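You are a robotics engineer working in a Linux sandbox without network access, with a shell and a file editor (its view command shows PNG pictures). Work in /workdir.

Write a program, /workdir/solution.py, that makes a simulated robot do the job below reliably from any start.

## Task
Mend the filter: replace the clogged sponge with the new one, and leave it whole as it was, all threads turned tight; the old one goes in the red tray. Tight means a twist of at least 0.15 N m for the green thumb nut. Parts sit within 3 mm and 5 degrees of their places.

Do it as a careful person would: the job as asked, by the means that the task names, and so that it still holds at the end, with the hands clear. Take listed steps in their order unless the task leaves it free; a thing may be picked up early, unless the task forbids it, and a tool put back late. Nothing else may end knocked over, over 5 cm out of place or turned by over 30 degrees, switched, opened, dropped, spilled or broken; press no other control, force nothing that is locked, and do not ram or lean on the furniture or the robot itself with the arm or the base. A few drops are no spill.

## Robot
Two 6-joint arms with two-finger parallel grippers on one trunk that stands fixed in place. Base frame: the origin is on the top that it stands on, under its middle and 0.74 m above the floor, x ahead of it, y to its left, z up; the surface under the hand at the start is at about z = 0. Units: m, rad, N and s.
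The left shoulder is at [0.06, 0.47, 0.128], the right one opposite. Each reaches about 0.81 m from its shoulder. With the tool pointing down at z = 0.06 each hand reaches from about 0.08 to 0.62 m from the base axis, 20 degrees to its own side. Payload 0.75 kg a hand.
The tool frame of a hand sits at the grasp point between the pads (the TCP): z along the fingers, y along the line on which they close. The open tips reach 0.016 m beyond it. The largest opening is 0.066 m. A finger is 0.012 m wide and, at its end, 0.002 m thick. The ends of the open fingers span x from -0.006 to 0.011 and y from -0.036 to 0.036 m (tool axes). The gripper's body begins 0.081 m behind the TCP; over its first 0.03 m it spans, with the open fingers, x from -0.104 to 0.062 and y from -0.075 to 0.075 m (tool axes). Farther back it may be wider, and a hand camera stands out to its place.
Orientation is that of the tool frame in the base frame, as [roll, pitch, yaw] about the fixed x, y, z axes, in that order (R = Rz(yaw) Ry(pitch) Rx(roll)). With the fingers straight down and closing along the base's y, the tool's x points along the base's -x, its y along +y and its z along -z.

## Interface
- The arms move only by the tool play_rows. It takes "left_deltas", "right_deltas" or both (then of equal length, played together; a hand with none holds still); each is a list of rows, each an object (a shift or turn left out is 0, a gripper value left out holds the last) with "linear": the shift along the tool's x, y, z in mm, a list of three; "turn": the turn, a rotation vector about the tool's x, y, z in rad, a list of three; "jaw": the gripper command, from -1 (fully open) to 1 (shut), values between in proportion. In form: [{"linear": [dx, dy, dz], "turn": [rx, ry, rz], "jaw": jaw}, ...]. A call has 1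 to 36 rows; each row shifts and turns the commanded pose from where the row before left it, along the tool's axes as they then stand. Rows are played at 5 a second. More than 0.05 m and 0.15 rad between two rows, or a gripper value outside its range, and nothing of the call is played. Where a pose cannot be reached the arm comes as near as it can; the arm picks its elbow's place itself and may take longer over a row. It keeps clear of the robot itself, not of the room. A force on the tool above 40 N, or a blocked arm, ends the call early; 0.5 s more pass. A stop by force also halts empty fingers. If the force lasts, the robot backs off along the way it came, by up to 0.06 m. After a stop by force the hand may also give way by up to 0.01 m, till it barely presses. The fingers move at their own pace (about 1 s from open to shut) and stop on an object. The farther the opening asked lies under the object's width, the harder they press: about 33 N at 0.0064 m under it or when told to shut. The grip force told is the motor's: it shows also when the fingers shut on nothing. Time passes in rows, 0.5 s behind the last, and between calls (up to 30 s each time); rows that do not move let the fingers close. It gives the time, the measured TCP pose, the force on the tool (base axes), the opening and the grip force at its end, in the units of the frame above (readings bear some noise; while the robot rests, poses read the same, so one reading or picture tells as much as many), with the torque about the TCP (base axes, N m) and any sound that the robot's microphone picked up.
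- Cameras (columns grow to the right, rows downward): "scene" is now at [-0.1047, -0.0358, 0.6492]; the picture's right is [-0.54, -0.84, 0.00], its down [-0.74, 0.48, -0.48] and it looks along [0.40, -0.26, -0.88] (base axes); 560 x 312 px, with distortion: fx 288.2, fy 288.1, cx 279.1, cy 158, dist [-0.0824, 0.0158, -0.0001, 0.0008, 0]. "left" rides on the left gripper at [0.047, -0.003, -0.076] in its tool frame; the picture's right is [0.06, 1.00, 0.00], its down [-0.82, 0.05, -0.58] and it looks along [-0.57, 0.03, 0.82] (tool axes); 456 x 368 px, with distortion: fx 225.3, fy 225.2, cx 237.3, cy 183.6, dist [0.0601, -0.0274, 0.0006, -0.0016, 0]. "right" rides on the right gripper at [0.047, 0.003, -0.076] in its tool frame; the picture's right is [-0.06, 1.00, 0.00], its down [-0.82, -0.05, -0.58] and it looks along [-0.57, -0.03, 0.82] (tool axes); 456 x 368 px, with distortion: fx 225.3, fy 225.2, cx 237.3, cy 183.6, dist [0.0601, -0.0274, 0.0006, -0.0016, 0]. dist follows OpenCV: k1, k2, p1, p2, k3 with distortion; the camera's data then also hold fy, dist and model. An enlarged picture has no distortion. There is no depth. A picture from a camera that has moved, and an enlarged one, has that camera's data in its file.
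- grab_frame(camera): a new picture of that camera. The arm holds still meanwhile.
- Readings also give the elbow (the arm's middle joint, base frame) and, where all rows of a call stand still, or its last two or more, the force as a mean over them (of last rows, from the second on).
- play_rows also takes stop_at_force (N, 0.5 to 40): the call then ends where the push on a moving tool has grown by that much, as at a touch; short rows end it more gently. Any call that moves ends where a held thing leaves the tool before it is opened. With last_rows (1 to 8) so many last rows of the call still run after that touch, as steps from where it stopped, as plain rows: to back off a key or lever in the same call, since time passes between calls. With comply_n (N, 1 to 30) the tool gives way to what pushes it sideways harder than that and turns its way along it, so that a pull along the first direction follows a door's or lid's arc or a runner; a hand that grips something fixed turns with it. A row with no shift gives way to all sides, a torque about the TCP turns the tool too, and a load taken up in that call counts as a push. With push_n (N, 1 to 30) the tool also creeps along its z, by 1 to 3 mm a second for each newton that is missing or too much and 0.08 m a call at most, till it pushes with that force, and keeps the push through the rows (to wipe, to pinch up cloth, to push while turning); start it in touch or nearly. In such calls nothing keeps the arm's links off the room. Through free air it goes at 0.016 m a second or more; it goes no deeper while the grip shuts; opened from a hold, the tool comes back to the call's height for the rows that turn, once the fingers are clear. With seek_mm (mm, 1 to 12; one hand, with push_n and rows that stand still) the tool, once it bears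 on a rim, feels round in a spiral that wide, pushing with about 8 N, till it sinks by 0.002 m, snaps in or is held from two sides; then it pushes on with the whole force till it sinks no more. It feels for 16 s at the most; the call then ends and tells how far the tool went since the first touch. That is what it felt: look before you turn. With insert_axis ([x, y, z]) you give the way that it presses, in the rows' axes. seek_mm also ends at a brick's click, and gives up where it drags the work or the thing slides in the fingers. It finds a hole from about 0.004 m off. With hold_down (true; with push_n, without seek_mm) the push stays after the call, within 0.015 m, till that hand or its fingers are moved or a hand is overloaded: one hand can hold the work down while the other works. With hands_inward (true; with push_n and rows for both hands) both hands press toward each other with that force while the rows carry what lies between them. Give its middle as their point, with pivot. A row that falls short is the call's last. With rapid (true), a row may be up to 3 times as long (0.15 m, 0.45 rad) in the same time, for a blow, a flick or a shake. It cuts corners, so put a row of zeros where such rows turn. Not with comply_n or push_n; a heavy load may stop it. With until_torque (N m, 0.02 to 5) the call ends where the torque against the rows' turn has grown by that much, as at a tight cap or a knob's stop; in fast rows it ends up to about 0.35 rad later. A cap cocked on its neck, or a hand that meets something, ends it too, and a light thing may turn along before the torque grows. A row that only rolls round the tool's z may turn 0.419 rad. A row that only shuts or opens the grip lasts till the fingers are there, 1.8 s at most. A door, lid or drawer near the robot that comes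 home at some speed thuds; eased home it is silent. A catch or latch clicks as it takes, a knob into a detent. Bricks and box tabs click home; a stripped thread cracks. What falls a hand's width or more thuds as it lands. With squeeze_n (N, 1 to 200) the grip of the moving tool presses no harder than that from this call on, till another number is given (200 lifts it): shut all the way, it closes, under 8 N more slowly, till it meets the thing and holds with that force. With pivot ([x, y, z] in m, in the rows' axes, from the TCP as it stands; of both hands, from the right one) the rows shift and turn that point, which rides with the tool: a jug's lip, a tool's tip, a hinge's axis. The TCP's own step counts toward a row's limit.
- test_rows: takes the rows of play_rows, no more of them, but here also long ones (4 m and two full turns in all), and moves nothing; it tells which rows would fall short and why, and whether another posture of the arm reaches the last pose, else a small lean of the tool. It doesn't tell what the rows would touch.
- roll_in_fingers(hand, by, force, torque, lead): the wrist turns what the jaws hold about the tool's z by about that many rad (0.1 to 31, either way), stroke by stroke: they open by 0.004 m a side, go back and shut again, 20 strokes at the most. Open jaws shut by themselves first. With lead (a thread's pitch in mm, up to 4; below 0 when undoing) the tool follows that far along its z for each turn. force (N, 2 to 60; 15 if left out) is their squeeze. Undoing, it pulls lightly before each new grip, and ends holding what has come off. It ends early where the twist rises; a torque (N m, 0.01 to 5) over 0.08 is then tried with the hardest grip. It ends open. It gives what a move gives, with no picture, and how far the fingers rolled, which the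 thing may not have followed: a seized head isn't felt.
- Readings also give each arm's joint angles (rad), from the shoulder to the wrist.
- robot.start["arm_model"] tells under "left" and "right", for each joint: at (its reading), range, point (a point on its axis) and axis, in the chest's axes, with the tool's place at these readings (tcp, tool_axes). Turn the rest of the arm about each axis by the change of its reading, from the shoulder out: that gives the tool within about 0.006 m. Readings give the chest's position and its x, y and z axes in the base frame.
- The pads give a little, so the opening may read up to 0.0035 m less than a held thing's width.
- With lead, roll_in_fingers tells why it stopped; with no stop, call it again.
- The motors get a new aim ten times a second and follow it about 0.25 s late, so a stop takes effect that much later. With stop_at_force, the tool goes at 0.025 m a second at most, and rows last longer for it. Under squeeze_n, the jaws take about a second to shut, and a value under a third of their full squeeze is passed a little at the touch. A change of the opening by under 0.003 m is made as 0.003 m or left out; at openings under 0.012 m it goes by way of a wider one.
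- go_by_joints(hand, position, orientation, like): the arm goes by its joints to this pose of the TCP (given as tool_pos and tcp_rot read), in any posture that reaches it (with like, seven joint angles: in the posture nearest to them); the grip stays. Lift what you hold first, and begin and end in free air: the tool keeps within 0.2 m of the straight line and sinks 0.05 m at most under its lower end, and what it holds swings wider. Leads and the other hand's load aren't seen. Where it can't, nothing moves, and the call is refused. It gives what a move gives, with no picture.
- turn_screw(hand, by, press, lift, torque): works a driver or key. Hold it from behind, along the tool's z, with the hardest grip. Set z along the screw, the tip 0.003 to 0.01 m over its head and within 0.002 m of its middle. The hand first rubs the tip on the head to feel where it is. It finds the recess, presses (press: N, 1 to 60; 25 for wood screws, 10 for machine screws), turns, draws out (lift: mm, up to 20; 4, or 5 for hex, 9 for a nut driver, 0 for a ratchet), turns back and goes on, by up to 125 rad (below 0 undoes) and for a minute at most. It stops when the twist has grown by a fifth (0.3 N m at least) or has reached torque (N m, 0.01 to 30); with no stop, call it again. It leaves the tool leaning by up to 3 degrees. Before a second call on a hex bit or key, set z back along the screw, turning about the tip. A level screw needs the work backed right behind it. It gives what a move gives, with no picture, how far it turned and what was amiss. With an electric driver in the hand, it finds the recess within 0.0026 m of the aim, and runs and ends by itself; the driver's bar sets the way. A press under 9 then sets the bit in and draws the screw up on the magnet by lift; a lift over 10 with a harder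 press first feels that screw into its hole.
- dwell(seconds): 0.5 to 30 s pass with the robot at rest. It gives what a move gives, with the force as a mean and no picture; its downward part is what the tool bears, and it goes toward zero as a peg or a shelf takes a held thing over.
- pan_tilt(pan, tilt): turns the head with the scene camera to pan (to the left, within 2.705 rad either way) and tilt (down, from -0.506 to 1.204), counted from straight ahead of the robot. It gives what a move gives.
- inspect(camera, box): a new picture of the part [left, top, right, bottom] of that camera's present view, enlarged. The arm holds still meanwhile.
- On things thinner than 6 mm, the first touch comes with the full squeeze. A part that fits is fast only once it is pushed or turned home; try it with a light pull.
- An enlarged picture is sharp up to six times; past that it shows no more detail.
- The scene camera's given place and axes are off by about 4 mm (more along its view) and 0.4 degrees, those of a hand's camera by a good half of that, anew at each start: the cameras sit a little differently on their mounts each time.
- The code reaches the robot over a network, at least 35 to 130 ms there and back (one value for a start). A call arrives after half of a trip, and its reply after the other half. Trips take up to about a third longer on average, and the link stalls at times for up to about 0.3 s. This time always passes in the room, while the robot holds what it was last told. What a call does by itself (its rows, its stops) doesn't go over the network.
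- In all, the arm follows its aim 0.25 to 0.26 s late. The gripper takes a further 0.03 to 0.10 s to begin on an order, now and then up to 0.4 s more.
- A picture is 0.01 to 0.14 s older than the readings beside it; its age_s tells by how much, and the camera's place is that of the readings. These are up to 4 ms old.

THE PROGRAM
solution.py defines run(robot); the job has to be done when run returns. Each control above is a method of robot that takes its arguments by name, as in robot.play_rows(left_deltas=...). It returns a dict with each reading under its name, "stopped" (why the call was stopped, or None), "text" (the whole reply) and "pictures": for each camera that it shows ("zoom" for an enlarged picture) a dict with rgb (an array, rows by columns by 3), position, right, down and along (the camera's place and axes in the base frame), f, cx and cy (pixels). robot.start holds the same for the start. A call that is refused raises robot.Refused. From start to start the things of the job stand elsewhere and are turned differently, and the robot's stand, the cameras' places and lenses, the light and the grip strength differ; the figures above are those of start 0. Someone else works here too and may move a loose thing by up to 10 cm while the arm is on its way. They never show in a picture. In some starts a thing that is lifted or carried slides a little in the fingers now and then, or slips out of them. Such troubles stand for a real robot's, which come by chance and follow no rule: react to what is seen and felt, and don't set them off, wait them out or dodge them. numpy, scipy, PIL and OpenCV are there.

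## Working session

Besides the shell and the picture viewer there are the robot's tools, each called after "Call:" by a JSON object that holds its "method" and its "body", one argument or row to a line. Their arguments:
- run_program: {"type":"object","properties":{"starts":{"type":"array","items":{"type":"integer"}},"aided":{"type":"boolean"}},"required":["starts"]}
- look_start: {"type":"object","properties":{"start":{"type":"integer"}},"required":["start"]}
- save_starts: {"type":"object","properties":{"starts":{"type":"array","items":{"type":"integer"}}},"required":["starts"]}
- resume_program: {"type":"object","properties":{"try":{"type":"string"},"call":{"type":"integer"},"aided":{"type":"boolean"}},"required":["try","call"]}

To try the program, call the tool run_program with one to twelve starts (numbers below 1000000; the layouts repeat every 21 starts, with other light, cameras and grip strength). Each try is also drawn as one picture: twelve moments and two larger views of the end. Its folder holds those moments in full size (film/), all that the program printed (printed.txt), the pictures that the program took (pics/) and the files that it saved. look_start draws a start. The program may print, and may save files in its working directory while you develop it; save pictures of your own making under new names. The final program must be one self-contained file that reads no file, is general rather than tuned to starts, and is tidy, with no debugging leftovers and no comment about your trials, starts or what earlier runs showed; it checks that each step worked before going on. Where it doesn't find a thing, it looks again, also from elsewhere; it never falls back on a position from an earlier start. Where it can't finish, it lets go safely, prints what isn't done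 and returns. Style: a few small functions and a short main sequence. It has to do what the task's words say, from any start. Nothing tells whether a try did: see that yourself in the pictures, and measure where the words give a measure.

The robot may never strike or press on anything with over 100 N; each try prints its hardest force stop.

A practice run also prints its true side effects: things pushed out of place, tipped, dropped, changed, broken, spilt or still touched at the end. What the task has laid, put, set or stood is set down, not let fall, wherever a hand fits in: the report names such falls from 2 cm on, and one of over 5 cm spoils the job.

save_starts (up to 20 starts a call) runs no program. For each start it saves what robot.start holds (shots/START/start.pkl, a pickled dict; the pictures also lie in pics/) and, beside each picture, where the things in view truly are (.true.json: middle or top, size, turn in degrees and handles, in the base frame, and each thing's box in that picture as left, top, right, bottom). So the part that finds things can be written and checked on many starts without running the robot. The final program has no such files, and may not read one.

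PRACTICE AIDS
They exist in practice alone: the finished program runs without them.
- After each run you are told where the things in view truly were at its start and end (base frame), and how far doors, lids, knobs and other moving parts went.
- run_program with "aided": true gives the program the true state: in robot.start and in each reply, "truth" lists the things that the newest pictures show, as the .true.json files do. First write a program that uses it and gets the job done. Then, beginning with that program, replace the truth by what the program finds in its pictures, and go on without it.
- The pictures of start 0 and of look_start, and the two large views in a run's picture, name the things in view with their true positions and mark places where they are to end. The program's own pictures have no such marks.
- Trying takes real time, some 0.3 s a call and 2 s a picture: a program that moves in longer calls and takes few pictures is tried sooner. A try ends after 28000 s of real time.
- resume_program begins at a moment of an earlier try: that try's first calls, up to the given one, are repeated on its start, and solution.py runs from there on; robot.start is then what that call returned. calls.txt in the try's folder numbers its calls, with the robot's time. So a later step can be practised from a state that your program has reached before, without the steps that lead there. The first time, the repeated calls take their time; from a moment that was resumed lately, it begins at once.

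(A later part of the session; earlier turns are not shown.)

```bash
cd /workdir; cat src/c_scene.py src/d_arm.py src/e_plan.py
```

```text
# ---------------------------------------------------------------- the table from above

CELL = 0.0025
TABLE = np.stack(np.meshgrid(np.arange(-0.1, 0.6, CELL), np.arange(-0.7, 0.7, CELL), indexing="ij"), -1)
TRAY_SIZE, TRAY_FLOOR = np.array([0.12, 0.15]), 0.004


def plan(view, height=0.0):
    """The picture laid onto the table's cells, as log colours relative to the table's own; zero where it shows none."""
    points = np.dstack([TABLE, np.full(TABLE.shape[:2], height)]).reshape(-1, 3)
    colours = np.log(pick(view.blurred(0.7), view.project(points).reshape(TABLE.shape)) + 12)
    shown = view.shows(points).reshape(TABLE.shape[:2])
    middle = shown & (np.linalg.norm(TABLE - [0.22, 0], axis=2) < 0.28)
    return (colours - np.median(colours[middle], 0)) * shown[..., None]


def bare_cells(view):
    """Which cells the picture shows as plain table."""
    colours = plan(view)
    relief = np.linalg.norm(colours - cv2.blur(colours, (7, 7)), axis=2)
    return (colours.any(2) & (np.linalg.norm(colours, axis=2) < 0.6) & (cv2.blur(relief, (7, 7)) < 0.07)).astype(np.uint8)


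def table_cells(view):
    """Which cells lie within the outline of the table."""
    outlines = cv2.findContours(bare_cells(view), cv2.RETR_EXTERNAL, cv2.CHAIN_APPROX_SIMPLE)[0]
    wide = [outline for outline in outlines if cv2.contourArea(outline) * CELL ** 2 > 0.003]
    cells = np.zeros(TABLE.shape[:2], np.uint8)
    return cv2.fillConvexPoly(cells, cv2.convexHull(np.vstack(wide)), 1) if wide else cells


def red_cells(view):
    redness, yellowness = np.moveaxis(-np.diff(plan(view, 0.022)), -1, 0)
    return cv2.morphologyEx(((redness > 0.6) & (yellowness < 0.55 * redness)).astype(np.uint8), cv2.MORPH_OPEN, np.ones((3, 3)))


def bare_spots(view):
    """Places where the picture shows nothing but table all around."""
    wide = cv2.distanceTransform(np.pad(bare_cells(view), 1), cv2.DIST_L2, 5)[1:-1, 1:-1] * CELL > 0.04
    spots = TABLE[::6, ::6][wide[::6, ::6]]
    return np.column_stack([spots, np.zeros(len(spots))])


def balls(points, radius=0.0):
    return np.column_stack([points, np.full(len(points), radius)])


def frame_of_balls(middle, yaw, xs, ys, z, radius):
    """Balls along the sides of a level rectangle that is turned about the upright."""
    corners = np.array([(xs[0], ys[0], z), (xs[0], ys[1], z), (xs[1], ys[1], z), (xs[1], ys[0], z)])
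    sides = [np.linspace(a, b, int(np.linalg.norm(a - b) / 0.025) + 1, endpoint=False) for a, b in zip(corners, np.roll(corners, 1, 0))]
    return balls(np.vstack(sides) @ turn([0, 0, yaw]).T + np.r_[middle[:2], 0], radius)


def find_leaflet(view):
    """Balls that cover the standing leaflet, found by its long bright lower edge with print behind it; None if not seen."""
    light, top, middle = plan(view).mean(2), 0.03, None
    for yaw in range(-60, 61, 2):
        warp = cv2.getRotationMatrix2D((light.shape[1] / 2, light.shape[0] / 2), yaw, 1) + [[0, 0, 50], [0, 0, 200]]
        image = cv2.warpAffine(light, warp, (light.shape[1] + 100, light.shape[0] + 400))
        edge = cv2.blur(np.clip((np.roll(image, -2, 0) - np.roll(image, 2, 0)) / 0.06, -1, 1), (168, 1))
        inked = cv2.blur((np.abs(image - cv2.blur(image, (15, 15))) > 0.12).astype(np.float32), (152, 30))
        score = edge * np.clip(np.roll(inked, -22, 0) - np.roll(inked, 17, 0), 0, 1)
        row, column = np.unravel_index(score.argmax(), score.shape)
        if score.max() > top:
            top, middle, facing = score.max(), TABLE[0, 0] + CELL * (cv2.invertAffineTransform(warp) @ [column, row, 1])[::-1], -np.radians(yaw)
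    if middle is None:
        return None
    return np.vstack([frame_of_balls(middle, facing, (0.35 * z + 0.008, 0.19 - 0.25 * z), (-0.215, 0.215), z, 0.015) for z in np.arange(0.01, 0.27, 0.028)])


def find_tray(view):
    """The middle and yaw of the red tray, or None if it is not seen whole."""
    outlines = cv2.findContours(red_cells(view), cv2.RETR_EXTERNAL, cv2.CHAIN_APPROX_NONE)[0]
    pieces = [outline for outline in outlines if cv2.contourArea(outline) * CELL ** 2 > 0.001]
    if not pieces:
        return None
    corners = TABLE[0, 0] + CELL * cv2.boxPoints(cv2.minAreaRect(np.vstack(pieces)))[:, ::-1]
    short, long = sorted(np.diff(corners[:3], axis=0), key=np.linalg.norm)
    if np.abs(np.linalg.norm([short, long], axis=1) - TRAY_SIZE).max() > 0.02:
        return None
    return np.r_[corners.mean(0), TRAY_FLOOR], np.arctan2(short[1], short[0])


def covered_cells(view, taken, height):
    """Which cells the taken balls cover in the picture when it is laid on at this height."""
    cells = np.zeros(TABLE.shape[:2], np.uint8)
    for *point, radius in taken[taken[:, 2] < view.eye[2] - 0.1]:
        scale = (view.eye[2] - height) / (view.eye[2] - point[2])
        shadow = (view.eye + scale * (point - view.eye))[:2] - TABLE[0, 0]
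        cv2.circle(cells, np.round(shadow[::-1] / CELL).astype(int).tolist(), int((radius * scale + 0.014) / CELL), 1, -1)
    return cells


def likely_places(view, body, taken):
    """The body at the places where it matches the picture, is no known thing and has table round it; the best first."""
    free = 1.0 - covered_cells(view, taken, min(body.middle()[2], 0.02))
    around = np.abs(np.linalg.norm(square(36, 1), axis=1).reshape(73, 73) - (body.shape[0][0] + 0.026) / CELL) < 3
    bare, either = [cv2.filter2D(cells, -1, around / around.sum()) for cells in (free * (bare_cells(view) | red_cells(view)), free)]
    odds = table_cells(view) * cv2.blur(free, (20, 20)) * bare / (either + 0.1)
    steps, found = square(16, 1).astype(int)[::2], []
    for cell in itertools.product(*[range(16, size - 16, 31) for size in odds.shape]):
        tried, shifts = body.moved(np.r_[TABLE[cell] - body.middle()[:2], 0]), np.pad(steps * CELL, ((0, 0), (0, 1)))
        if view.shows(tried.middle()[None])[0]:
            scores = agreement(view, tried, [], shifts, blur=1.5) * odds[tuple((cell + steps).T)]
            found.append(tried.moved(shifts[scores.argmax()]))
            found[-1].score = scores.max()
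    found.sort(key=lambda place: -place.score)
    return [place for k, place in enumerate(found) if all(np.linalg.norm(place.foot - better.foot) > 0.02 for better in found[:k])]


# ---------------------------------------------------------------- an arm

WIDEST = 0.066
HINGES = np.eye(3)[[2, 1, 1, 2, 1, 2]]
LINKS = np.array([[0, 0, 0], [0.06, 0, 0.3], [0, 0, 0], [0, 0, 0.3], [0, 0, 0], [0, 0, 0.2]])
STIFFNESS = np.array([43, 300, 350, 10, 37, 10])  # N m a radian
LOWEST, HIGHEST = np.array([[-2.6, -1.6, 0.45, -2.8, 0.3, -2.8], [2.6, 1.15, 2.9, 2.8, 2.12, 2.8]])
# Balls (x, y, z, radius in mm) that cover the gripper with its camera, and one finger from its inner face outward.
HAND = np.array([(44, 9, -92, 23), (44, -9, -92, 23), (40, 0, -120, 25), (0, 0, -104, 24), (0, 32, -104, 25), (0, -32, -104, 25),
                 (0, 58, -102, 23), (0, -58, -102, 23), (-42, 0, -120, 24), (-88, 0, -112, 32), (0, 0, -150, 42)])
FINGER = np.array([(2, 4, 10, 6), (2, 11, -3, 10), (2, 18, -21, 14), (0, 25, -45, 17), (0, 25, -70, 19)])


class Arm:
    """One arm. It moves in spite of its joints' friction and learns by sight how far their readings are off."""

    def __init__(self, robot, side):
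        self.robot, self.side = robot, side
        self.shoulder = np.add(robot.start["arm_model"][side]["point"][1], robot.start["chest position"])
        self.offsets, self.anchor = np.zeros(6), np.zeros(2)
        self.doubt = np.diag(np.r_[np.radians([0.8, 0.8, 0.8, 2, 2, 2]), 0, 0] ** 2)
        self.snapped = False
        self.read(robot.start)
        self.aim = self.resting_aim()
        self.part = self.load = None
        self.calibrated = self.surveyed = False
        self.first_picture, self.first_pose = robot.start["pictures"][side], self.told
        self.mount_error = np.zeros(3)

    def chain(self, q):
        """The tool's place and axes, and each joint's place and axis."""
        pos, axes, pivots, hinges = self.shoulder, np.eye(3), [], []
        for amount, hinge, link in zip(q, HINGES, LINKS):
            pivots.append(pos)
            hinges.append(axes @ hinge)
            axes = axes @ turn(hinge * amount)
            pos = pos + axes @ link
        return pos, axes, np.array(pivots), np.array(hinges)

    def joints_for(self, pos, axes):
        """Joint angles for a tool pose, with the elbow up and the wrist bent down."""
        wrist = pos - axes @ LINKS[5] - self.shoulder
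        span, upper, fore = np.linalg.norm([wrist, LINKS[1], LINKS[3]], axis=1)
        heading, dip = np.arctan2(wrist[1], wrist[0]), np.arccos(wrist[2] / span)
        above, below = [np.arccos(np.clip((span ** 2 + a * a - b * b) / (2 * span * a), -1, 1)) for a, b in ((upper, fore), (fore, upper))]
        rest = turn([0, -dip - below, 0]) @ turn([0, 0, -heading]) @ axes
        crank = np.arctan2(LINKS[1, 0], LINKS[1, 2])
        return np.array([heading, dip - above - crank, above + below + crank,
                         np.arctan2(rest[1, 2], rest[0, 2]), np.arccos(np.clip(rest[2, 2], -1, 1)), np.arctan2(rest[2, 1], -rest[2, 0])])

    def reaches(self, q):
        return ((q > LOWEST) & (q < HIGHEST)).all()

    def balls(self, q, load=None):
        """Balls that cover the arm and a load in its hand."""
        pos, axes, pivots, _ = self.chain(q)
        finger = FINGER * MM + [0, WIDEST / 2, 0, 0]
        local = np.vstack([HAND * MM, finger, finger * [1, -1, 1, 1]] + ([balls(load.skin())] if load else []))
        links = np.vstack([np.linspace(pivots[1], pivots[2], 6)[2:-1], np.linspace(pivots[2], pivots[4], 8)])
        return np.vstack([np.column_stack([local[:, :3] @ axes.T + pos, local[:, 3]]), balls(links, 0.045)])

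    def friction(self, q):
        """How far each joint trails its command while it moves, and how far gravity pulls it."""
        out = np.linalg.norm((self.chain(q)[2][4] - self.shoulder)[:2])
        return np.array([3.3, 4 + 33 * out, 7.3, 3.5, 4.8, 3.3]) * MM, np.array([0, 62 * out, -30 * out, 0, 20 * out, 0]) * MM

    def resting_aim(self):
        return self.chain(self.q - self.offsets - self.friction(self.q)[1])[:2]

    def read(self, reply):
        name, self.reply = self.side + "_", reply
        self.snapped |= "snap" in reply["text"]
        self.told = np.array(reply[name + "tool_pos"]), Rotation.from_euler("xyz", reply[name + "tcp_rot"]).as_matrix()
        self.opening, self.squeeze = reply[name + "gripper_width"], reply[name + "grip_force"]
        self.bearing, self.twist = reply[name + "ft_force"][2], reply[name + "torque"][2]
        self.q = self.joints_for(*self.told) + self.offsets
        self.pos, self.axes = self.chain(self.q)[:2]
        return reply

    def play(self, rows, **options):
        """Play rows. Tells whether all were played."""
        stopped = self.read(self.robot.play_rows(**{self.side + "_deltas": rows}, **options))["stopped"]
        if stopped:
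            self.aim = self.told if "measured" in stopped else self.resting_aim()
        return not stopped

    def follow(self, poses, **options):
        """Command these poses, one a row. A sponge that springs in the fingers, or one touch that is only the joints' friction, is no reason to stop."""
        touches = 0
        while poses:
            rows, aims, done = [], [self.aim], 36
            for pos, axes in poses[:done]:
                shift, rotation = (pos - self.aim[0]) @ self.aim[1], turn_of(self.aim[1].T @ axes)
                share = 1 / max(1, np.linalg.norm(shift) / 0.048, np.linalg.norm(rotation) / 0.145)
                rows.append({"linear": (share * shift / MM).tolist(), "turn": (share * rotation).tolist()})
                self.aim = self.aim[0] + self.aim[1] @ (share * shift), self.aim[1] @ turn(share * rotation)
                aims.append(self.aim)
            if not self.play(rows, **options):
                why = self.reply["stopped"]
                done = int(re.search(r"row (\d+)|$", why)[1] or len(rows))
                if "row's line" in why:
                    (start, _), (end, axes) = aims[done - 1:done + 1]
                    way, touches = unit(end - start), touches + 1
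                    self.aim = start + way * (way @ (self.told[0] - start)), axes
                if not ("left the tool" in why and self.part in SPONGES or "row's line" in why and touches == 1 and self.bearing < 8):
                    raise Trouble(f"the {self.side} arm was {why}")
                done = min(done, len(poses) - 1) or 1
            poses = poses[done:]

    def travel(self, path, free=True, **options):
        """Go along joint angles, each joint's command leading it by its friction. In free air the lead is taken back at the end."""
        commands, ways = [], np.zeros(6)
        for before, q in zip(path, path[1:]):
            ways = np.where(np.abs(q - before) > MM / len(path), np.sign(q - before), ways)
            trail, pull = self.friction(q)
            commands.append(q - self.offsets - pull + ways * trail)
        commands += [commands[-1], commands[-1] - ways * trail] if free else []
        self.follow([self.chain(q)[:2] for q in commands], **options)
        if free:
            pos, axes = self.chain(path[-1] - self.offsets)[:2]
            self.aim = self.aim[0] + 0.6 * np.clip(self.told[0] - pos, -0.01, 0.01), turn(0.6 * turn_of(self.told[1] @ axes.T)) @ self.aim[1]

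    def move(self, pos, axes=None, step=0.012, **options):
        """Go straight to a pose nearby."""
        rotation = np.zeros(3) if axes is None else turn_of(self.axes.T @ axes)
        count = int(1 + max(np.linalg.norm(pos - self.pos) / step, np.linalg.norm(rotation) / 0.06))
        shares = np.linspace(0, 1, count + 1)
        self.travel([self.joints_for(self.pos + share * (pos - self.pos), self.axes @ turn(share * rotation)) for share in shares], **options)

    def settle(self, pos, axes, within=MM):
        """Go to a pose nearby and correct until the readings agree with it."""
        for _ in range(7):
            if np.linalg.norm(self.pos - pos) > within:
                self.move(pos, axes, step=0.008)
        if np.linalg.norm(self.pos - pos) > 4 * MM:
            raise Trouble(f"the {self.side} hand did not get to its place")

    def pull(self, force, line):
        """Strain the joints so that the tool pulls upward with that much more force, keeping to the upright line through a pose."""
        pivots, hinges = self.chain(self.q)[2:]
        strayed = self.q - self.joints_for(np.r_[line[0][:2], self.pos[2]], line[1])
        start, torques = self.joints_for(*self.aim), force * np.cross(hinges, self.pos - pivots)[:, 2]
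        self.follow([self.chain(q)[:2] for q in between(self, [start, start + torques / STIFFNESS - 0.7 * strayed])[1:]])

    def bear(self, force, line=None):
        """Bear down with about this force on what the tool holds."""
        line = line or (self.pos, self.axes)
        for _ in range(10):
            if abs(self.bearing - force) > 2.5:
                self.pull(np.clip(self.bearing - force, -8, 12), line)

    def roll(self, by, pace=0.41, **options):
        """Turn the wrist alone. Tells whether it went all the way."""
        count = int(abs(by) / pace) + 1
        self.aim = self.aim[0], self.aim[1] @ turn([0, 0, by])
        rows = [{"turn": [0, 0, by / count]}] * count
        return all(self.play(rows[first:first + 36], **options) for first in range(0, count, 36))

    def grip(self, squeeze):
        self.play([{"jaw": 1}], squeeze_n=squeeze)

    def open(self, width=WIDEST, **options):
        self.play([{"jaw": 1 - 2 * width / WIDEST}], **options)

    def carried(self):
        """The load, in the base frame."""
        return self.load.moved(self.pos, self.axes, about=np.zeros(3))

    def fingers(self):
        return Fingers(self.pos, self.axes, self.opening)

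    def view(self, picture, taken_at):
        """A picture that was taken at a pose as it was read, with the camera where it truly is now."""
        rotation = self.axes @ taken_at[1].T
        return View(picture, rotation, self.pos - rotation @ taken_at[0] + self.axes @ self.mount_error)

    def look(self, *bodies, margin=0.012):
        """A picture from the hand, enlarged on the bodies if any are given."""
        if not bodies:
            return self.view(self.robot.grab_frame(camera=self.side)["pictures"][self.side], self.told)
        box = frame_around(self.view(self.first_picture, self.first_pose), np.vstack([body.skin(margin) for body in bodies]))
        return self.view(self.robot.inspect(camera=self.side, box=box)["pictures"]["zoom"], self.told)

    def calibrate(self):
        """Find how the camera truly sits from where the open fingers appear."""
        seen = fit(self.look(), self.fingers(), reach=0.008, lean=0.1)
        if seen.score > 0.6:
            self.mount_error, self.calibrated = (self.pos - seen.foot) @ self.axes, True

    def learn(self, stand):
        """Correct the joint offsets, and the anchor where the stand is taken to be, from a sight of it upright on the table."""
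        pivots, hinges = self.chain(self.q)[2:]
        middle, height = stand.middle(), (stand.middle() - stand.foot) @ stand.axis
        slopes = np.block([[np.cross(hinges, middle - pivots).T, -np.eye(3, 2)], [np.cross(hinges, stand.axis).T[:2], np.zeros((2, 2))]])
        miss = np.r_[np.r_[self.anchor, height] - middle, -stand.axis[:2]]
        self.doubt[:6, :6] += np.eye(6) * 0.001 ** 2
        gain = self.doubt @ slopes.T @ np.linalg.inv(slopes @ self.doubt @ slopes.T + np.diag([MM] * 3 + [0.008] * 2) ** 2)
        self.doubt -= gain @ slopes @ self.doubt
        self.offsets, self.anchor = np.split(np.r_[self.offsets, self.anchor] + gain @ miss, [6])
        self.read(self.reply)


# ---------------------------------------------------------------- planning

DOWNWARD = np.diag([-1.0, 1, -1])
PAD = np.array([2.5, 0, 10]) * MM  # the middle of the fingertips, in the tool's axes
HEADINGS = np.radians(np.arange(0, 360, 10))


def held(point, height, lean, shape=()):
    """A thing in the tool's axes with this height of it at the point; it is upright when the fingers lean so far from straight down."""
    axis = -np.array([np.sin(np.radians(lean)), 0, np.cos(np.radians(lean))])
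    return Body(shape, point - height * axis, axis)


def pose_for(hold, foot, heading, up=UP):
    """The tool's place and axes at which a thing so held stands upright on this foot, the fingers leaning toward the heading.

    A thing that lies is taken from above, whatever the heading.
    """
    heading = heading if up[2] > 0.5 else np.arctan2(up[1], up[0])
    axes = swing(UP, up) @ turn([0, 0, heading]) @ swing(DOWNWARD @ hold.axis, UP) @ DOWNWARD
    return foot - axes @ hold.foot, axes


def room(arm, q, obstacles, load=None):
    """How far each of the arm's balls keeps from the obstacles (first row) and from the table (second row)."""
    own = arm.balls(q, load)
    return np.array([(cdist(own[:, :3], obstacles[:, :3]) - obstacles[:, 3]).min(1), own[:, 2] + 0.01]) - own[:, 3]


def strain(q):
    return abs(q[3]) + 0.5 * abs(q[5]) + 3 * max(0, 0.7 - q[4]) + 3 * max(0, 0.8 - q[2])


def best_way(arm, holds, feet, obstacles, back=0.0, up=UP):
    """The first hold with which the arm reaches all these feet with room to spare, also when drawn back, and its best heading; or None."""
    for least, hold in itertools.product((0.014, 0.006), holds):
        merits = {}
        for heading in HEADINGS:
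            poses = [pose_for(hold, foot, heading, up) for foot in feet]
            joints = [arm.joints_for(pos - far * axes[:, 2], axes) for pos, axes in poses for far in {0.0, back}]
            if all(map(arm.reaches, joints)) and np.ptp(joints, axis=0).max() < 1.2:
                aside, below = np.min([room(arm, q, obstacles) for q in joints], axis=(0, 2))
                if below > 0 and aside > least:
                    merits[heading] = min(aside, 0.03) / (1 + 0.3 * max(map(strain, joints)))
        if merits:
            return hold, max(merits, key=merits.get)
    return None


def between(arm, corners):
    """Joint angles from corner to corner, in steps that fit a row."""
    path = [corners[0]]
    for a, b in zip(corners, corners[1:]):
        poses = [arm.chain(q)[:2] for q in np.linspace(a, b, 7)]
        longest = max(max(np.linalg.norm(p - r) / 0.022, np.linalg.norm(turn_of(s.T @ t)) / 0.08) for (p, s), (r, t) in zip(poses, poses[1:]))
        path += list(np.linspace(a, b, int(6 * longest) + 2)[1:])
    return path


def detours(arm, goal):
    """Ways to a goal to try in turn: straight, over the top, then by chance corners."""
    yield [arm.q, goal]
    ends = [arm.chain(q)[:2] for q in (arm.q, goal)]
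    for height in np.arange(0.1, 0.42, 0.04):
        yield [arm.q] + [arm.joints_for(np.r_[pos[:2], max(pos[2], height)], axes) for pos, axes in ends] + [goal]
    dice = np.random.default_rng(0)
    for spread in np.linspace(0.1, 0.6, 300):
        yield [arm.q] + [q + spread * dice.normal([0, -0.5, 0, 0, 0, 0], [1, 1, 1, 0.3, 0.5, 0.3]) for q in (arm.q, goal)] + [goal]


def free_path(arm, goal, obstacles):
    """Joint angles that lead to the goal clear of the obstacles, or None."""
    at_ends = np.minimum(*[room(arm, q, obstacles, arm.load) for q in (arm.q, goal)])
    for margin in (0.035, 0.015):
        least = np.minimum(margin, at_ends - 0.2 * np.abs(at_ends) - 2 * MM)
        for corners in detours(arm, goal):
            if all(map(arm.reaches, corners[1:-1])):
                path = between(arm, corners)
                if all((room(arm, q, obstacles, arm.load) > least).all() for q in path):
                    return path
    return None
```

```bash
cd /workdir; cat src/f_bench.py
```

```text
# ---------------------------------------------------------------- the bench

SEEN = 0.45  # a fit with a lower score has not found its thing
MAST = np.vstack([balls(np.linspace([0, 0, 0.02], [-0.17, 0, 0.6], 25), 0.035), frame_of_balls([0, 0], 0, (-0.03, 0.03), (-0.03, 0.03), 0, 0.015)])
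ARM_BASE = np.vstack([balls(Body(drums((100, 0, 25, DARK), (55, 25, 130, DARK)), [0, 0, 0]).skin()),
                      balls(np.linspace([-0.08, 0, 0.02], [-0.17, 0, 0.02], 5), 0.045)])


class Head:
    """The camera on the head."""

    def __init__(self, robot):
        self.robot, self.whole = robot, None

    def look(self, *bodies, margin=0.012):
        """A picture, enlarged on the bodies if any are given."""
        if not bodies:
            self.whole = View(self.robot.grab_frame(camera="scene")["pictures"]["scene"])
            return self.whole
        box = frame_around(self.whole, np.vstack([body.skin(margin) for body in bodies]))
        return View(self.robot.inspect(camera="scene", box=box)["pictures"]["zoom"])


class Bench:
    """The robot's head and arms, the working arm first, and what they have seen on the table."""

    def __init__(self, robot):
        self.robot, self.head = robot, Head(robot)
        self.arms = [Arm(robot, "right"), Arm(robot, "left")]
        self.fixed = np.vstack([MAST] + [ARM_BASE + np.r_[arm.shoulder[:2], 0, 0] for arm in self.arms])
        self.place = self.tray = self.spots = None
        self.stacked = {part: part.seat for part in (OLD, WHITE, CARBON, COVER, NUT, PIPE)}
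        self.loose = {}

    def shape(self, parts):
        return STAND + [drum for part in parts for drum in part.raised(self.stacked[part])]

    def filter(self):
        return Body(self.shape(self.stacked), self.place)

    def body(self, part):
        return Body(part.shape, self.place + self.stacked[part] * UP) if part in self.stacked else self.loose[part]

    def furniture(self, but=None, bare_rod=False):
        """Balls that cover all that is on the table, but for one loose part or for the parts on the rod."""
        bodies = [body for part, body in self.loose.items() if part is not but]
        if self.place is not None:
            bodies.append(Body(STAND, self.place) if bare_rod else self.filter())
        rim = [frame_of_balls(*self.tray, *np.outer(TRAY_SIZE, [-0.48, 0.48]), 0.022, 0.008)] if self.tray else []
        return np.vstack([self.fixed] + rim + [balls(body.skin()) for body in bodies])

    def obstacles(self, arm=None, but=None, bare_rod=False):
        return np.vstack([self.furniture(but, bare_rod)] + [other.balls(other.q, other.load) for other in self.arms if other is not arm])

    def screens(self):
        return [arm.fingers() for arm in self.arms] + [arm.carried() for arm in self.arms if arm.load]

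    def go(self, arm, pos, axes):
        """Take the arm to a pose by a way that is clear."""
        arm.travel(needed(free_path(arm, arm.joints_for(pos, axes), self.obstacles(arm)), f"the {arm.side} arm has no free way"))

    def rest(self, *arms):
        """Take the arms out of the way."""
        for arm in arms:
            pos = arm.shoulder + [0.2, 0, 0.25]
            if np.linalg.norm(arm.pos - pos) > 0.03:
                self.go(arm, pos, DOWNWARD)


# ---------------------------------------------------------------- finding things

IN_VIEW = np.array([-0.078, 0, 0.104])  # a point in the middle of a hand camera's view, in the tool's axes


def cameras(bench):
    """Cameras that look at the table, from one place after another."""
    bench.rest(*bench.arms)
    for pan, tilt in ((-0.3, 1.1), (0.4, 1.1), (-0.9, 1.0)):
        bench.robot.pan_tilt(pan=pan, tilt=tilt)
        yield bench.head
    for arm in bench.arms:
        side = np.sign(arm.shoulder[1])
        for pos, heading in (([0.3, 0.25 * side, 0.34], -2.3 * side), ([0.15, 0.25 * side, 0.34], -0.9 * side)):
            bench.go(arm, np.array(pos), turn([0, 0, heading]) @ DOWNWARD)
            yield arm
        bench.rest(arm)


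def seek(bench, name, finder):
    """What the finder sees with the first camera that shows it."""
    for camera in cameras(bench):
        found = finder(camera)
        if found is not None:
            return found
    raise Trouble(f"the {name} is nowhere to be seen")


def search(bench, camera, shape, may_lie=False):
    """A body of this shape where the camera shows one on the table, or None."""
    screens, fits = bench.screens() + ([] if bench.place is None else [bench.filter()]), []
    places = likely_places(camera.look(), Body(shape, [0, 0, 0]), bench.obstacles())
    for place in (place for place in places[:4] if place.score > 0.7 * places[0].score):
        view = camera.look(place, margin=0.04)
        fits += [fit(view, place, screens, reach=reach, height=0.004, lean=0.5) for reach in (0.015, 0.03)]
        if may_lie and best(fits).score < 0.75:
            fits += [fit(view, guess, screens, reach=0.025, height=0.004, lean=5) for guess in toppled(place)]
    seen = best(fits)
    if seen is None or seen.score < SEEN + 0.05:
        return None
    if seen.lies():
        return Body(shape, np.r_[seen.foot[:2], shape[0][0]], unit(seen.axis * [1, 1, 0]), score=seen.score)
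    return Body(shape, seen.middle() * [1, 1, 0], score=seen.score)


def find_filter(bench):
    bench.place = None
    bench.place = seek(bench, "filter", lambda camera: search(bench, camera, bench.shape(bench.stacked))).foot
    bench.spots = bare_spots(bench.head.whole)


def find_part(bench, part):
    """Find a part anew, be it on the rod or on the table."""
    def on_rod_or_table(camera):
        stand, sights = bench.filter(), [search(bench, camera, part.shape, may_lie=True)]
        if abs(part.seat - max([GRAVEL_TOP] + [other.seat + other.height for other in bench.stacked])) < 5 * MM:
            heights = np.arange(part.seat, ROD_TOP, 3 * MM)
            sights.append(see_on_rod(camera.look(stand, margin=0.03), stand, part, bench.screens(), heights, 10))
        return best(sights) or search(bench, camera, untinted(part.shape), may_lie=True)

    body = seek(bench, part.name, on_rod_or_table)
    if on_rod(body.foot):
        bench.stacked[part] = body.foot[2] if body.foot[2] > part.seat + 4 * MM or part is NUT else part.seat
    else:
        bench.loose[part] = Body(part.shape, body.foot, body.axis)


def on_rod(foot):
    return foot[2] > 0.035


def see_on_rod(view, stand, part, screens, heights, degrees):
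    """The part where it sits straight on the rod, near one of these heights; None if it is not seen so."""
    screens = screens + [stand]
    guess = best_of(view, [Body(part.shape, stand.at(height), stand.axis) for height in heights], screens, 1.0)
    seen = fit(view, guess, screens, reach=0.003, lean=1.5)
    if seen.score < SEEN or angle(seen.axis, stand.axis) > degrees:
        return None
    height = np.linalg.lstsq(np.column_stack([stand.axis, view.eye - seen.middle()]), seen.foot - stand.foot, rcond=None)[0][0]
    return Body(part.shape, stand.at(height), stand.axis, score=seen.score)


def see_filter(bench, view):
    """The stand as the picture shows it. The discs lie loosely on the rod, so they only help to find it."""
    whole = fit(view, bench.filter(), bench.screens(), reach=0.008, height=0.002, lean=1)
    if whole.score < SEEN:
        raise Trouble("the filter is not seen where it stood")
    discs = [Body(part.shape, whole.at(height), whole.axis) for part, height in bench.stacked.items() if part not in (NUT, PIPE)]
    core = Body(bench.shape([part for part in bench.stacked if part is PIPE]), whole.foot, whole.axis)
    nut = [Body(NUT.shape, whole.at(bench.stacked[NUT]), whole.axis)] if NUT in bench.stacked else []
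    stand = fit(view, core, bench.screens() + discs + nut, reach=0.002, lean=0.5)
    bench.place = stand.at(0.1) * [1, 1, 0]
    return stand


def see_part(bench, arm, part):
    """The part, on the rod or on the table, as the hand's camera shows it."""
    if part in bench.stacked:
        stand = see_filter(bench, arm.look(bench.filter()))
        return Body(part.shape, stand.at(bench.stacked[part]), stand.axis)
    guess = bench.loose[part]
    guesses = [guess] + [Body(untinted(part.shape), guess.foot, guess.axis)] * (part is OLD)
    view, screens = arm.look(guess, margin=0.022), bench.screens() + [bench.filter()]
    seen = best_fit(view, guesses, screens, reach=0.014, height=0.003, lean=5 if guess.lies() else 1)
    if seen.score < SEEN + 0.08:
        raise Trouble(f"the {part.name} is not seen where it was")
    axis = seen.axis if guess.lies() else UP
    bench.loose[part] = Body(part.shape, np.r_[seen.foot[:2], guess.foot[2]], axis)
    return Body(part.shape, seen.foot, axis)


def see_load(arm, view):
    """Find how the part lies in the fingers now. Tells whether it was seen there."""
    load = arm.carried()
    seen = best_fit(view, [load.moved(slid * load.axis) for slid in (0, -0.008, 0.008, -0.016)], [arm.fingers()], reach=0.007, lean=4)
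    if seen.score > SEEN:
        arm.load = seen.moved(-arm.pos, arm.axes.T, about=arm.pos)
    return seen.score > SEEN


def see_seat(bench, arm, part):
    """Measure how high the topmost part sits. Gives the stand."""
    view = arm.look(bench.filter())
    stand = see_filter(bench, view)
    below = Body(bench.shape([other for other in bench.stacked if other is not part]), stand.foot, stand.axis)
    seen = see_on_rod(view, below, part, bench.screens(), bench.stacked[part] + np.arange(-3, 7, 1.5) * MM, 2 if part is PIPE else 5)
    bench.stacked[part] = np.linalg.norm(needed(seen, f"the {part.name} is not seen straight on the rod").foot - stand.foot)
    return stand


def survey(bench, arm):
    """Look at the filter from places far apart, to learn how the arm's readings and its camera are off."""
    obstacles = bench.obstacles(arm)
    poses = [pose_for(held(IN_VIEW, 0.1, lean), bench.place, heading) for lean in (5, 25, 45, 62) for heading in HEADINGS]
    stations = [q for q in (arm.joints_for(*pose) for pose in poses) if arm.reaches(q) and room(arm, q, obstacles).min() > 0.03]
    stations = sorted(stations, key=strain)[:max(12, len(stations) * 2 // 3)]
    arm.anchor = bench.place[:2]
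    arm.doubt[6:, 6:] += np.eye(2) * (MM if bench.arms[0].surveyed else 4 * MM) ** 2
    visited, sights = [], 0
    while stations and len(visited) < min(5, sights + 2):
        visited.append(stations.pop(cdist(stations, visited).min(1).argmax() if visited else 0))
        bench.go(arm, *arm.chain(visited[-1])[:2])
        if not arm.calibrated:
            arm.calibrate()
        guess, reach = Body(bench.shape(bench.stacked), np.r_[arm.anchor, 0]), 0.025 if sights < 2 else 0.015
        seen = best_fit(arm.look(guess, margin=reach), tilted(guess, 3.5), bench.screens(), reach=reach, lean=5)
        if seen.score > SEEN + 0.1:
            arm.learn(seen)
            sights += 1
    if sights < 2 or not arm.calibrated:
        raise Trouble(f"the {arm.side} hand gets no good sight of the filter")
    bench.place, arm.surveyed = np.r_[arm.anchor, 0], True
```

```bash
cd /workdir; cat src/g_skills.py src/h_main.py
```

```text
# ---------------------------------------------------------------- taking and putting down

SQUEEZES = {OLD: 3, NUT: 33, PIPE: 33}
SOFT_GRIP = 0.0507  # an opening that holds a sponge and leaves its hole wider than the rod


def holds_for(part, up=UP):
    """The ways to hold a part whose axis points so, the best first. The nut lies on the wrist's axis."""
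    return [held(PAD * [part is not NUT, 1, 1], part.pinch, lean, part.shape) for lean in (part.leans if up[2] > 0.5 else (56, 63, 90, 115))]


def above(foot):
    """The place over a foot where a part is clear of the rod and of its neighbours."""
    return np.r_[foot[:2], ROD_TOP + 0.035 if on_rod(foot) else 0.065]


def way_to(bench, arm, part, foot, holds=None, up=UP):
    """The hold and heading with which the arm takes or puts a part there once the other arm has made way, or None."""
    return best_way(arm, holds or holds_for(part, up), [foot, above(foot)], bench.furniture(part, on_rod(foot)), up=up)


def grips(arm, part):
    return abs(arm.opening - part.width) < (0.024 if part in SPONGES else 0.006)


def cradle(arm):
    """Close on a sponge so that its hole stays open, giving it time to spring back."""
    width = SOFT_GRIP
    for _ in range(5):
        arm.open(width, squeeze_n=200)
        arm.read(arm.robot.dwell(seconds=2.5))
        if abs(arm.opening - SOFT_GRIP) < 0.85 * MM:
            return
        width += np.clip(0.5 * (SOFT_GRIP - arm.opening), -MM, MM)
        arm.open()
    raise Trouble("the fingers get no light hold on the sponge")


def pinch(arm, part, firmly=False):
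    if part is NEW:
        return cradle(arm)
    arm.grip(33 if firmly else SQUEEZES.get(part, 25))
    if not grips(arm, part):
        raise Trouble(f"the fingers did not close on the {part.name}")


def check_load(arm, view):
    if not (grips(arm, arm.part) and see_load(arm, view)):
        raise Trouble(f"the {arm.part.name} is not seen in the fingers")


def reach_for(bench, arm, part):
    """Bring the open fingers round the part, looking twice on the way. Gives the hold that they will have on it."""
    body = bench.body(part)
    foot, up = body.foot, body.axis
    way = best_way(arm, holds_for(part, up), [foot, above(foot)], bench.obstacles(arm, part, on_rod(foot)), up=up)
    hold, heading = needed(way, f"the way to the {part.name} is barred")
    bench.go(arm, *pose_for(hold, above(foot), heading, up))
    seen = see_part(bench, arm, part)
    clear = seen.skin()[:, 2].max() - seen.at(part.pinch)[2] + 0.018
    arm.move(*pose_for(hold, seen.foot + clear * UP, heading, seen.axis))
    seen = see_part(bench, arm, part)
    arm.settle(*pose_for(hold, seen.foot, heading, seen.axis), within=1.2 * MM)
    return hold


def lift(bench, arm, part, hold):
    """Raise the pinched part clear, and see that it came along."""
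    foot = bench.body(part).foot
    (bench.stacked if part in bench.stacked else bench.loose).pop(part)
    arm.part, arm.load = part, Body(part.shape, hold.foot, hold.axis)
    if part in SPONGES:
        arm.load.squash = np.diag([1, min(1, (arm.opening + 2 * MM) / part.width), 1])
    arm.move(arm.pos + (above(foot)[2] - arm.carried().foot[2]) * UP, step=0.007)
    check_load(arm, arm.look(arm.carried(), margin=0.02))


def take(bench, part, arms):
    """Take a part with the first of these arms that reaches it."""
    foot, up = bench.body(part).foot, bench.body(part).axis
    arm = needed(next((arm for arm in arms if way_to(bench, arm, part, foot, up=up)), None), f"no hand reaches the {part.name}")
    helper = next(other for other in bench.arms if other is not arm)
    if part is PIPE and on_rod(foot):
        take_pipe(bench, arm, helper)
        return arm
    bench.rest(helper)
    if part is NUT and on_rod(foot):
        unscrew(bench, arm)
    hold = reach_for(bench, arm, part)
    pinch(arm, part)
    if part is NUT and on_rod(foot):
        ease_off(bench, arm, NUT)
    lift(bench, arm, part, hold)
    return arm


def lower(arm, foot, heading, up):
    """Lower the load until it rests on this foot."""
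    pos, axes = pose_for(arm.load, foot, heading, up)
    arm.move(pos + 0.007 * UP, axes, step=0.005, free=False, **({} if arm.part in SPONGES else {"stop_at_force": 16}))
    arm.move(pos - 0.002 * UP, axes, step=0.003, free=False)


def let_go(arm, width=WIDEST):
    if arm.bearing > 12:
        arm.bear(6)
    arm.open(width)
    arm.part = arm.load = None


def withdraw(bench, arm):
    """Draw the hand clear, opening it first unless it carries something."""
    if not (arm.load and grips(arm, arm.part)):
        let_go(arm)
    if arm.axes[2, 2] > -0.5:
        return arm.move(arm.pos - 0.07 * arm.axes[:, 2])
    at_filter = bench.place is not None and np.linalg.norm((arm.pos - bench.place)[:2]) < 0.05
    top = bench.filter().skin()[:, 2].max() if at_filter else 0.05
    lowest = min(z - radius for *_, z, radius in arm.balls(arm.q, arm.load))
    if lowest < top + 0.015:
        arm.move(arm.pos + (top + 0.02 - lowest) * UP)


def set_down(bench, arm, foot, heading, up=UP):
    """Put the load on the table or in the tray."""
    part = arm.part
    bench.go(arm, *pose_for(arm.load, above(foot), heading, up))
    see_load(arm, arm.look(arm.carried()))
    arm.move(*pose_for(arm.load, foot + 0.025 * UP, heading, up))
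    lower(arm, foot, heading, up)
    let_go(arm)
    bench.loose[part] = Body(part.shape, foot, up)
    arm.move(arm.pos + 0.06 * UP)
    see_part(bench, arm, part)


def slip_on(bench, arm, foot, heading):
    """Thread the load onto the rod and make it fast."""
    part, arm.snapped = arm.part, False
    bench.go(arm, *pose_for(arm.load, above(foot), heading))
    for gap in (0.018, 0.004):
        view = arm.look(bench.filter(), arm.carried())
        check_load(arm, view)
        stand = see_filter(bench, view)
        arm.settle(*pose_for(arm.load, stand.at(ROD_TOP + gap), heading, stand.axis), within=0.7 * MM)
    height = {NEW: NEW.seat - 0.009, NUT: THREAD_TOP, PIPE: PIPE.seat + 4 * MM}.get(part, part.seat)
    lower(arm, stand.at(height), heading, stand.axis)
    if part is PIPE:
        push_home(bench, arm)
    let_go(arm, NUT_CLEAR if part is NUT else WIDEST)
    bench.stacked[part] = THREAD_TOP if part is NUT else part.seat
    if part is NUT:
        screw_down(bench, arm)
    arm.move(arm.pos + (part.height - part.pinch + 0.02) * UP)
    see_seat(bench, arm, part)
    if bench.stacked[part] > part.seat + 3 * MM:
        raise Trouble(f"the {part.name} does not sit all the way down")
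    bench.stacked[part] = part.seat
    withdraw(bench, arm)


# ---------------------------------------------------------------- the pipe and the nut

NUT_LEVEL, NUT_CLEAR = 0.163, 0.048  # the tool's height and the fingers' opening between strokes
SWING = 2.7  # how far the wrist rolls either way
TIGHT = 0.3  # N m as read, the wrist's friction included


def steady(bench, arm):
    """Grip the filter from the side."""
    holds = [held(PAD, WHITE.seat + WHITE.height / 2, lean) for lean in (75, 85, 65)]
    hold, heading = needed(best_way(arm, holds, [bench.place], bench.furniture(bare_rod=True), back=0.07), "no hand can hold the filter down")
    pos, axes = pose_for(hold, bench.place, heading)
    bench.go(arm, pos - 0.07 * axes[:, 2], axes)
    for back in (0.04, 0):
        stand = see_filter(bench, arm.look(bench.filter()))
        pos, axes = pose_for(hold, stand.foot, heading, stand.axis)
        arm.settle(pos - back * axes[:, 2], axes, within=1.2 * MM)
    pinch(arm, WHITE, firmly=True)


def pull_off(arm, helper):
    """Pull the pipe up while the helper bears down a little harder."""
    start, line, helper_line = arm.pos[2] - helper.pos[2], (arm.pos, arm.axes), (helper.pos, helper.axes)
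    for _ in range(25):
        if helper.bearing < 4 - arm.bearing:
            helper.bear(min(26, 7 - arm.bearing), helper_line)
        arm.pull(5, line)
        helper.read(arm.reply)
        if arm.pos[2] - helper.pos[2] > start + 0.014:
            return
        if arm.bearing < -35:
            break
    arm.bear(0)
    raise Trouble("the outlet pipe does not come off")


def push_home(bench, arm):
    """Push the pipe down harder and harder until it snaps on."""
    line = arm.pos, arm.axes
    for force in (10, 15, 20, 24, 28, 31):
        if not arm.snapped:
            arm.bear(force, line)
    if not arm.snapped:
        arm.bear(0, line)
        ease_off(bench, arm, PIPE)
        raise Trouble("the outlet pipe does not snap on")


def take_pipe(bench, arm, helper):
    bench.rest(arm)
    steady(bench, helper)
    hold = reach_for(bench, arm, PIPE)
    pinch(arm, PIPE)
    pull_off(arm, helper)
    lift(bench, arm, PIPE, hold)
    withdraw(bench, helper)
    bench.rest(helper)


def centre(bench, arm, roll):
    """Roll the open hand to this angle and set it round the nut, on the rod's axis as seen from two sides."""
    if angle(arm.axes[:, 2], -UP) > 3:
        arm.move(np.r_[arm.pos[:2] + arm.axes[:2, 2] * PAD[2], NUT_LEVEL + 0.005], swing(arm.axes[:, 2], -UP) @ arm.axes)
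    stands = []
    for side in (roll - np.pi * np.sign(roll), roll):
        arm.roll(side - arm.q[5])
        stands.append(see_seat(bench, arm, NUT))
    place, axis = np.mean([(stand.at(NUT_LEVEL), stand.axis) for stand in stands], 0)
    arm.settle(place, swing(arm.axes[:, 2], -unit(axis)) @ arm.axes, within=0.8 * MM)


def seize(bench, arm, roll, force):
    """Pinch the nut with the wrist at this angle, and bear down so that the filter does not turn along."""
    centre(bench, arm, roll)
    pinch(arm, NUT)
    arm.bear(force)


def release(arm):
    arm.bear(0)
    arm.open(NUT_CLEAR)


def near_seat(bench, within):
    return bench.stacked[NUT] < NUT.seat + within


def unscrew(bench, arm):
    """Break the nut free slowly, then run it to the top of its thread and a little more."""
    reach_for(bench, arm, NUT)
    arm.open(NUT_CLEAR)
    force, strokes_left = 16, 3
    for _ in range(20):
        stuck = near_seat(bench, 1.2 * MM)
        seize(bench, arm, SWING, force if stuck else 6)
        if not stuck or arm.roll(-0.7, pace=0.06):
            arm.roll(-SWING - arm.q[5], pace=0.2 if stuck else 0.41)
        release(arm)
        force = min(30, force + 4)
        strokes_left -= bench.stacked[NUT] > THREAD_TOP - 3 * MM
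        if not strokes_left:
            arm.open()
            return withdraw(bench, arm)
    raise Trouble("the thumb nut does not come undone")


def ease_off(bench, arm, part):
    """Raise the pinched part a little and see that the filter stays on the table."""
    start, rest = arm.pos, Body(bench.shape([other for other in bench.stacked if other is not part]), bench.place)
    arm.move(start + 0.012 * UP, step=0.004)
    raised = Body(part.shape, rest.at(max(part.seat, THREAD_TOP) + 0.012))
    seen = fit(arm.look(rest), rest.moved(0.005 * UP), bench.screens() + [raised], reach=0.008, lean=1)
    if seen.score < SEEN or seen.foot[2] > 0.006:
        arm.move(start, step=0.004)
        let_go(arm)
        raise Trouble(f"the {part.name} sticks on the rod")


def tighten(arm, force):
    """Turn the pinched nut on in small steps until it resists. Tells whether it did."""
    arm.bear(force)
    twists = [0, 0]
    for _ in range(25):
        arm.roll(0.015)
        twists.append(arm.twist)
        if np.median(twists[-3:]) > TIGHT:
            arm.roll(-0.02)
            return True
    return False


def screw_down(bench, arm):
    """Run the nut down its thread, slowly near its seat, and turn it tight."""
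    force = 18
    for _ in range(18):
        seize(bench, arm, -SWING, 10)
        low = near_seat(bench, 2.5 * MM)
        met = not arm.roll(2 * SWING - 0.4, pace=0.1 if low else 0.41, until_torque=0.1) and low
        tight = met and grips(arm, NUT) and tighten(arm, force)
        release(arm)
        if tight:
            return arm.open()
        force = min(30, force + 5 * met)
    raise Trouble("the thumb nut does not get tight")


# ---------------------------------------------------------------- the job

def aside(bench, arm, part):
    """Bare spots of the table, roomy ones near the filter and in easy reach first."""
    things = bench.furniture(part)
    gaps = (cdist(bench.spots + 0.02 * UP, things[:, :3]) - things[:, 3]).min(1)
    reach = np.linalg.norm((bench.spots - arm.shoulder)[:, :2], axis=1)
    cost = np.linalg.norm(bench.spots - bench.place, axis=1) + 6 * np.maximum(0, 0.08 - gaps) + 2 * np.maximum(0, np.abs(reach - 0.36) - 0.13)
    return [bench.spots[k] for k in np.argsort(cost) if gaps[k] > 0.045][:300]


def tray(bench, arm, part):
    """Spots in the tray, from its middle outward."""
    middle, yaw = bench.tray
    return [middle + turn([0, 0, yaw]) @ [x, y, 0.003] for x, y in sorted(square(1, 1) * [0.015, 0.028], key=np.linalg.norm)]


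def rod(bench, arm, part):
    """The part's seat on the rod."""
    return [bench.place + part.seat * UP]


def first_way(bench, arm, part, feet, holds=None):
    """The first of these feet that the arm reaches, and its heading there; None if there is none."""
    ways = ((foot, way_to(bench, arm, part, foot, holds)) for foot in feet)
    return next(((foot, way[1]) for foot, way in ways if way), None)


def bring(bench, part, goal):
    """Bring a part to its goal; where one grip will not do, by way of a spot on the table."""
    able = [arm for arm in bench.arms[:2 if goal is tray else 1] if first_way(bench, arm, part, goal(bench, arm, part))]
    if not able:
        raise Trouble(f"no hand reaches the place for the {part.name}")
    for _ in range(3):
        arm = take(bench, part, able + bench.arms)
        way = arm in able and first_way(bench, arm, part, goal(bench, arm, part), [arm.load])
        if way:
            return (slip_on if goal is rod else set_down)(bench, arm, *way)
        shared = (spot for spot in aside(bench, able[0], part) if way_to(bench, able[0], part, spot, holds_for(part)[:2]))
        way = first_way(bench, arm, part, shared, [arm.load])
        if not way:
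            break
        set_down(bench, arm, *way)
    raise Trouble(f"the {part.name} cannot be handed on to its place")


def in_tray(bench):
    """Tells whether the clogged sponge is in the tray, wherever that is now."""
    bench.tray = middle, yaw = seek(bench, "red tray", lambda camera: find_tray(camera.look()))
    return OLD in bench.loose and (np.abs((bench.loose[OLD].middle() - middle) @ turn([0, 0, yaw]))[:2] < TRAY_SIZE / 2 - 0.015).all()


def lay_down(bench, arm):
    """Lay the load where a hand can take it so as to stand it up."""
    part = arm.part
    for spot, heading in itertools.product(aside(bench, arm, part)[:40], HEADINGS[::3]):
        up = turn([0, 0, heading])[:, 0]
        foot = spot + part.shape[0][0] * UP - part.height / 2 * up
        if all(way_to(bench, arm, part, foot, holds, up) for holds in ([arm.load], holds_for(part, up)[:2])):
            return set_down(bench, arm, foot, heading, up)
    raise Trouble(f"there is no place to put down the {part.name}")


def put_away(bench, arm):
    """Put down what the hand still holds, upright if the grip allows."""
    if arm.load:
        way = first_way(bench, arm, arm.part, aside(bench, arm, arm.part)[:100], [arm.load])
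        set_down(bench, arm, *way) if way else lay_down(bench, arm)


def regroup(bench, part):
    """Draw back, empty the hands and see anew where the things are."""
    for arm in bench.arms:
        withdraw(bench, arm)
    bench.stacked.pop(part, None)
    bench.loose.pop(part, None)
    find_filter(bench)
    for arm in bench.arms:
        put_away(bench, arm)
    if part not in bench.loose:
        find_part(bench, part)


def do_step(bench, part, goal):
    for arm, other in itertools.permutations(bench.arms):
        if not arm.surveyed:
            bench.rest(other)
            survey(bench, arm)
    if goal is tray and in_tray(bench):
        return
    for _ in range(2):
        if bench.body(part).lies():
            put_away(bench, take(bench, part, bench.arms))
    bring(bench, part, goal)
    if goal is tray and not in_tray(bench):
        raise Trouble("the clogged sponge is not in the tray")


def persist(bench, part, goal):
    """Do one step, and after a mishap try it again."""
    for attempt in range(10):
        try:
            if attempt:
                regroup(bench, part)
            return do_step(bench, part, goal)
        except Trouble as trouble:
            print(f"Mishap: {trouble}.")
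    raise Trouble(f"too many mishaps with the {part.name}")


def nut_room(bench, arm):
    """How well the arm can turn the nut from above."""
    joints = [arm.joints_for(bench.place + height * UP, turn([0, 0, heading]) @ DOWNWARD) for height in (NUT_LEVEL, 0.2) for heading in HEADINGS[::3]]
    if not all(arm.reaches(q * [1, 1, 1, 1, 1, 0]) for q in joints):
        return -1.0
    reach = np.linalg.norm((bench.place - arm.shoulder)[:2])
    return min(0.015, min(room(arm, q, bench.furniture(bare_rod=True)).min() for q in joints)) - 0.02 * abs(reach - 0.3)


def look_round(bench):
    """Find the leaflet, the tray, the filter and the new sponge, and choose the arm that works."""
    for arm in bench.arms:
        arm.travel(between(arm, [arm.q, arm.q - [0, 0.2, 0, 0, 0, 0]]))
    bench.fixed = np.vstack([bench.fixed, seek(bench, "leaflet", lambda camera: find_leaflet(camera.look()))])
    bench.tray = seek(bench, "red tray", lambda camera: find_tray(camera.look()))
    find_filter(bench)
    bench.loose[NEW] = seek(bench, NEW.name, lambda camera: search(bench, camera, NEW.shape))
    bench.arms = sorted(bench.arms, key=lambda arm: -nut_room(bench, arm))


def leave(bench):
    """Put down what is still held and take the hands away."""
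    for arm in bench.arms:
        try:
            withdraw(bench, arm)
            put_away(bench, arm)
            bench.rest(arm)
        except (Trouble, bench.robot.Refused) as trouble:
            print(f"The {arm.side} hand could not be cleared: {trouble}.")


STEPS = ([(part, aside) for part in (PIPE, NUT, COVER, CARBON, WHITE)] + [(OLD, tray)]
         + [(part, rod) for part in (NEW, WHITE, CARBON, COVER, NUT, PIPE)])
WORDS = {aside: "take off the {}", tray: "put the {} in the tray", rod: "fit the {}"}


def run(robot):
    bench, steps = Bench(robot), list(STEPS)
    try:
        look_round(bench)
        while steps:
            persist(bench, *steps[0])
            steps.pop(0)
    except (Trouble, robot.Refused) as trouble:
        print(f"Stopped: {trouble}. Not done: " + ", ".join(WORDS[goal].format(part.name) for part, goal in steps) + ".")
    leave(bench)
```

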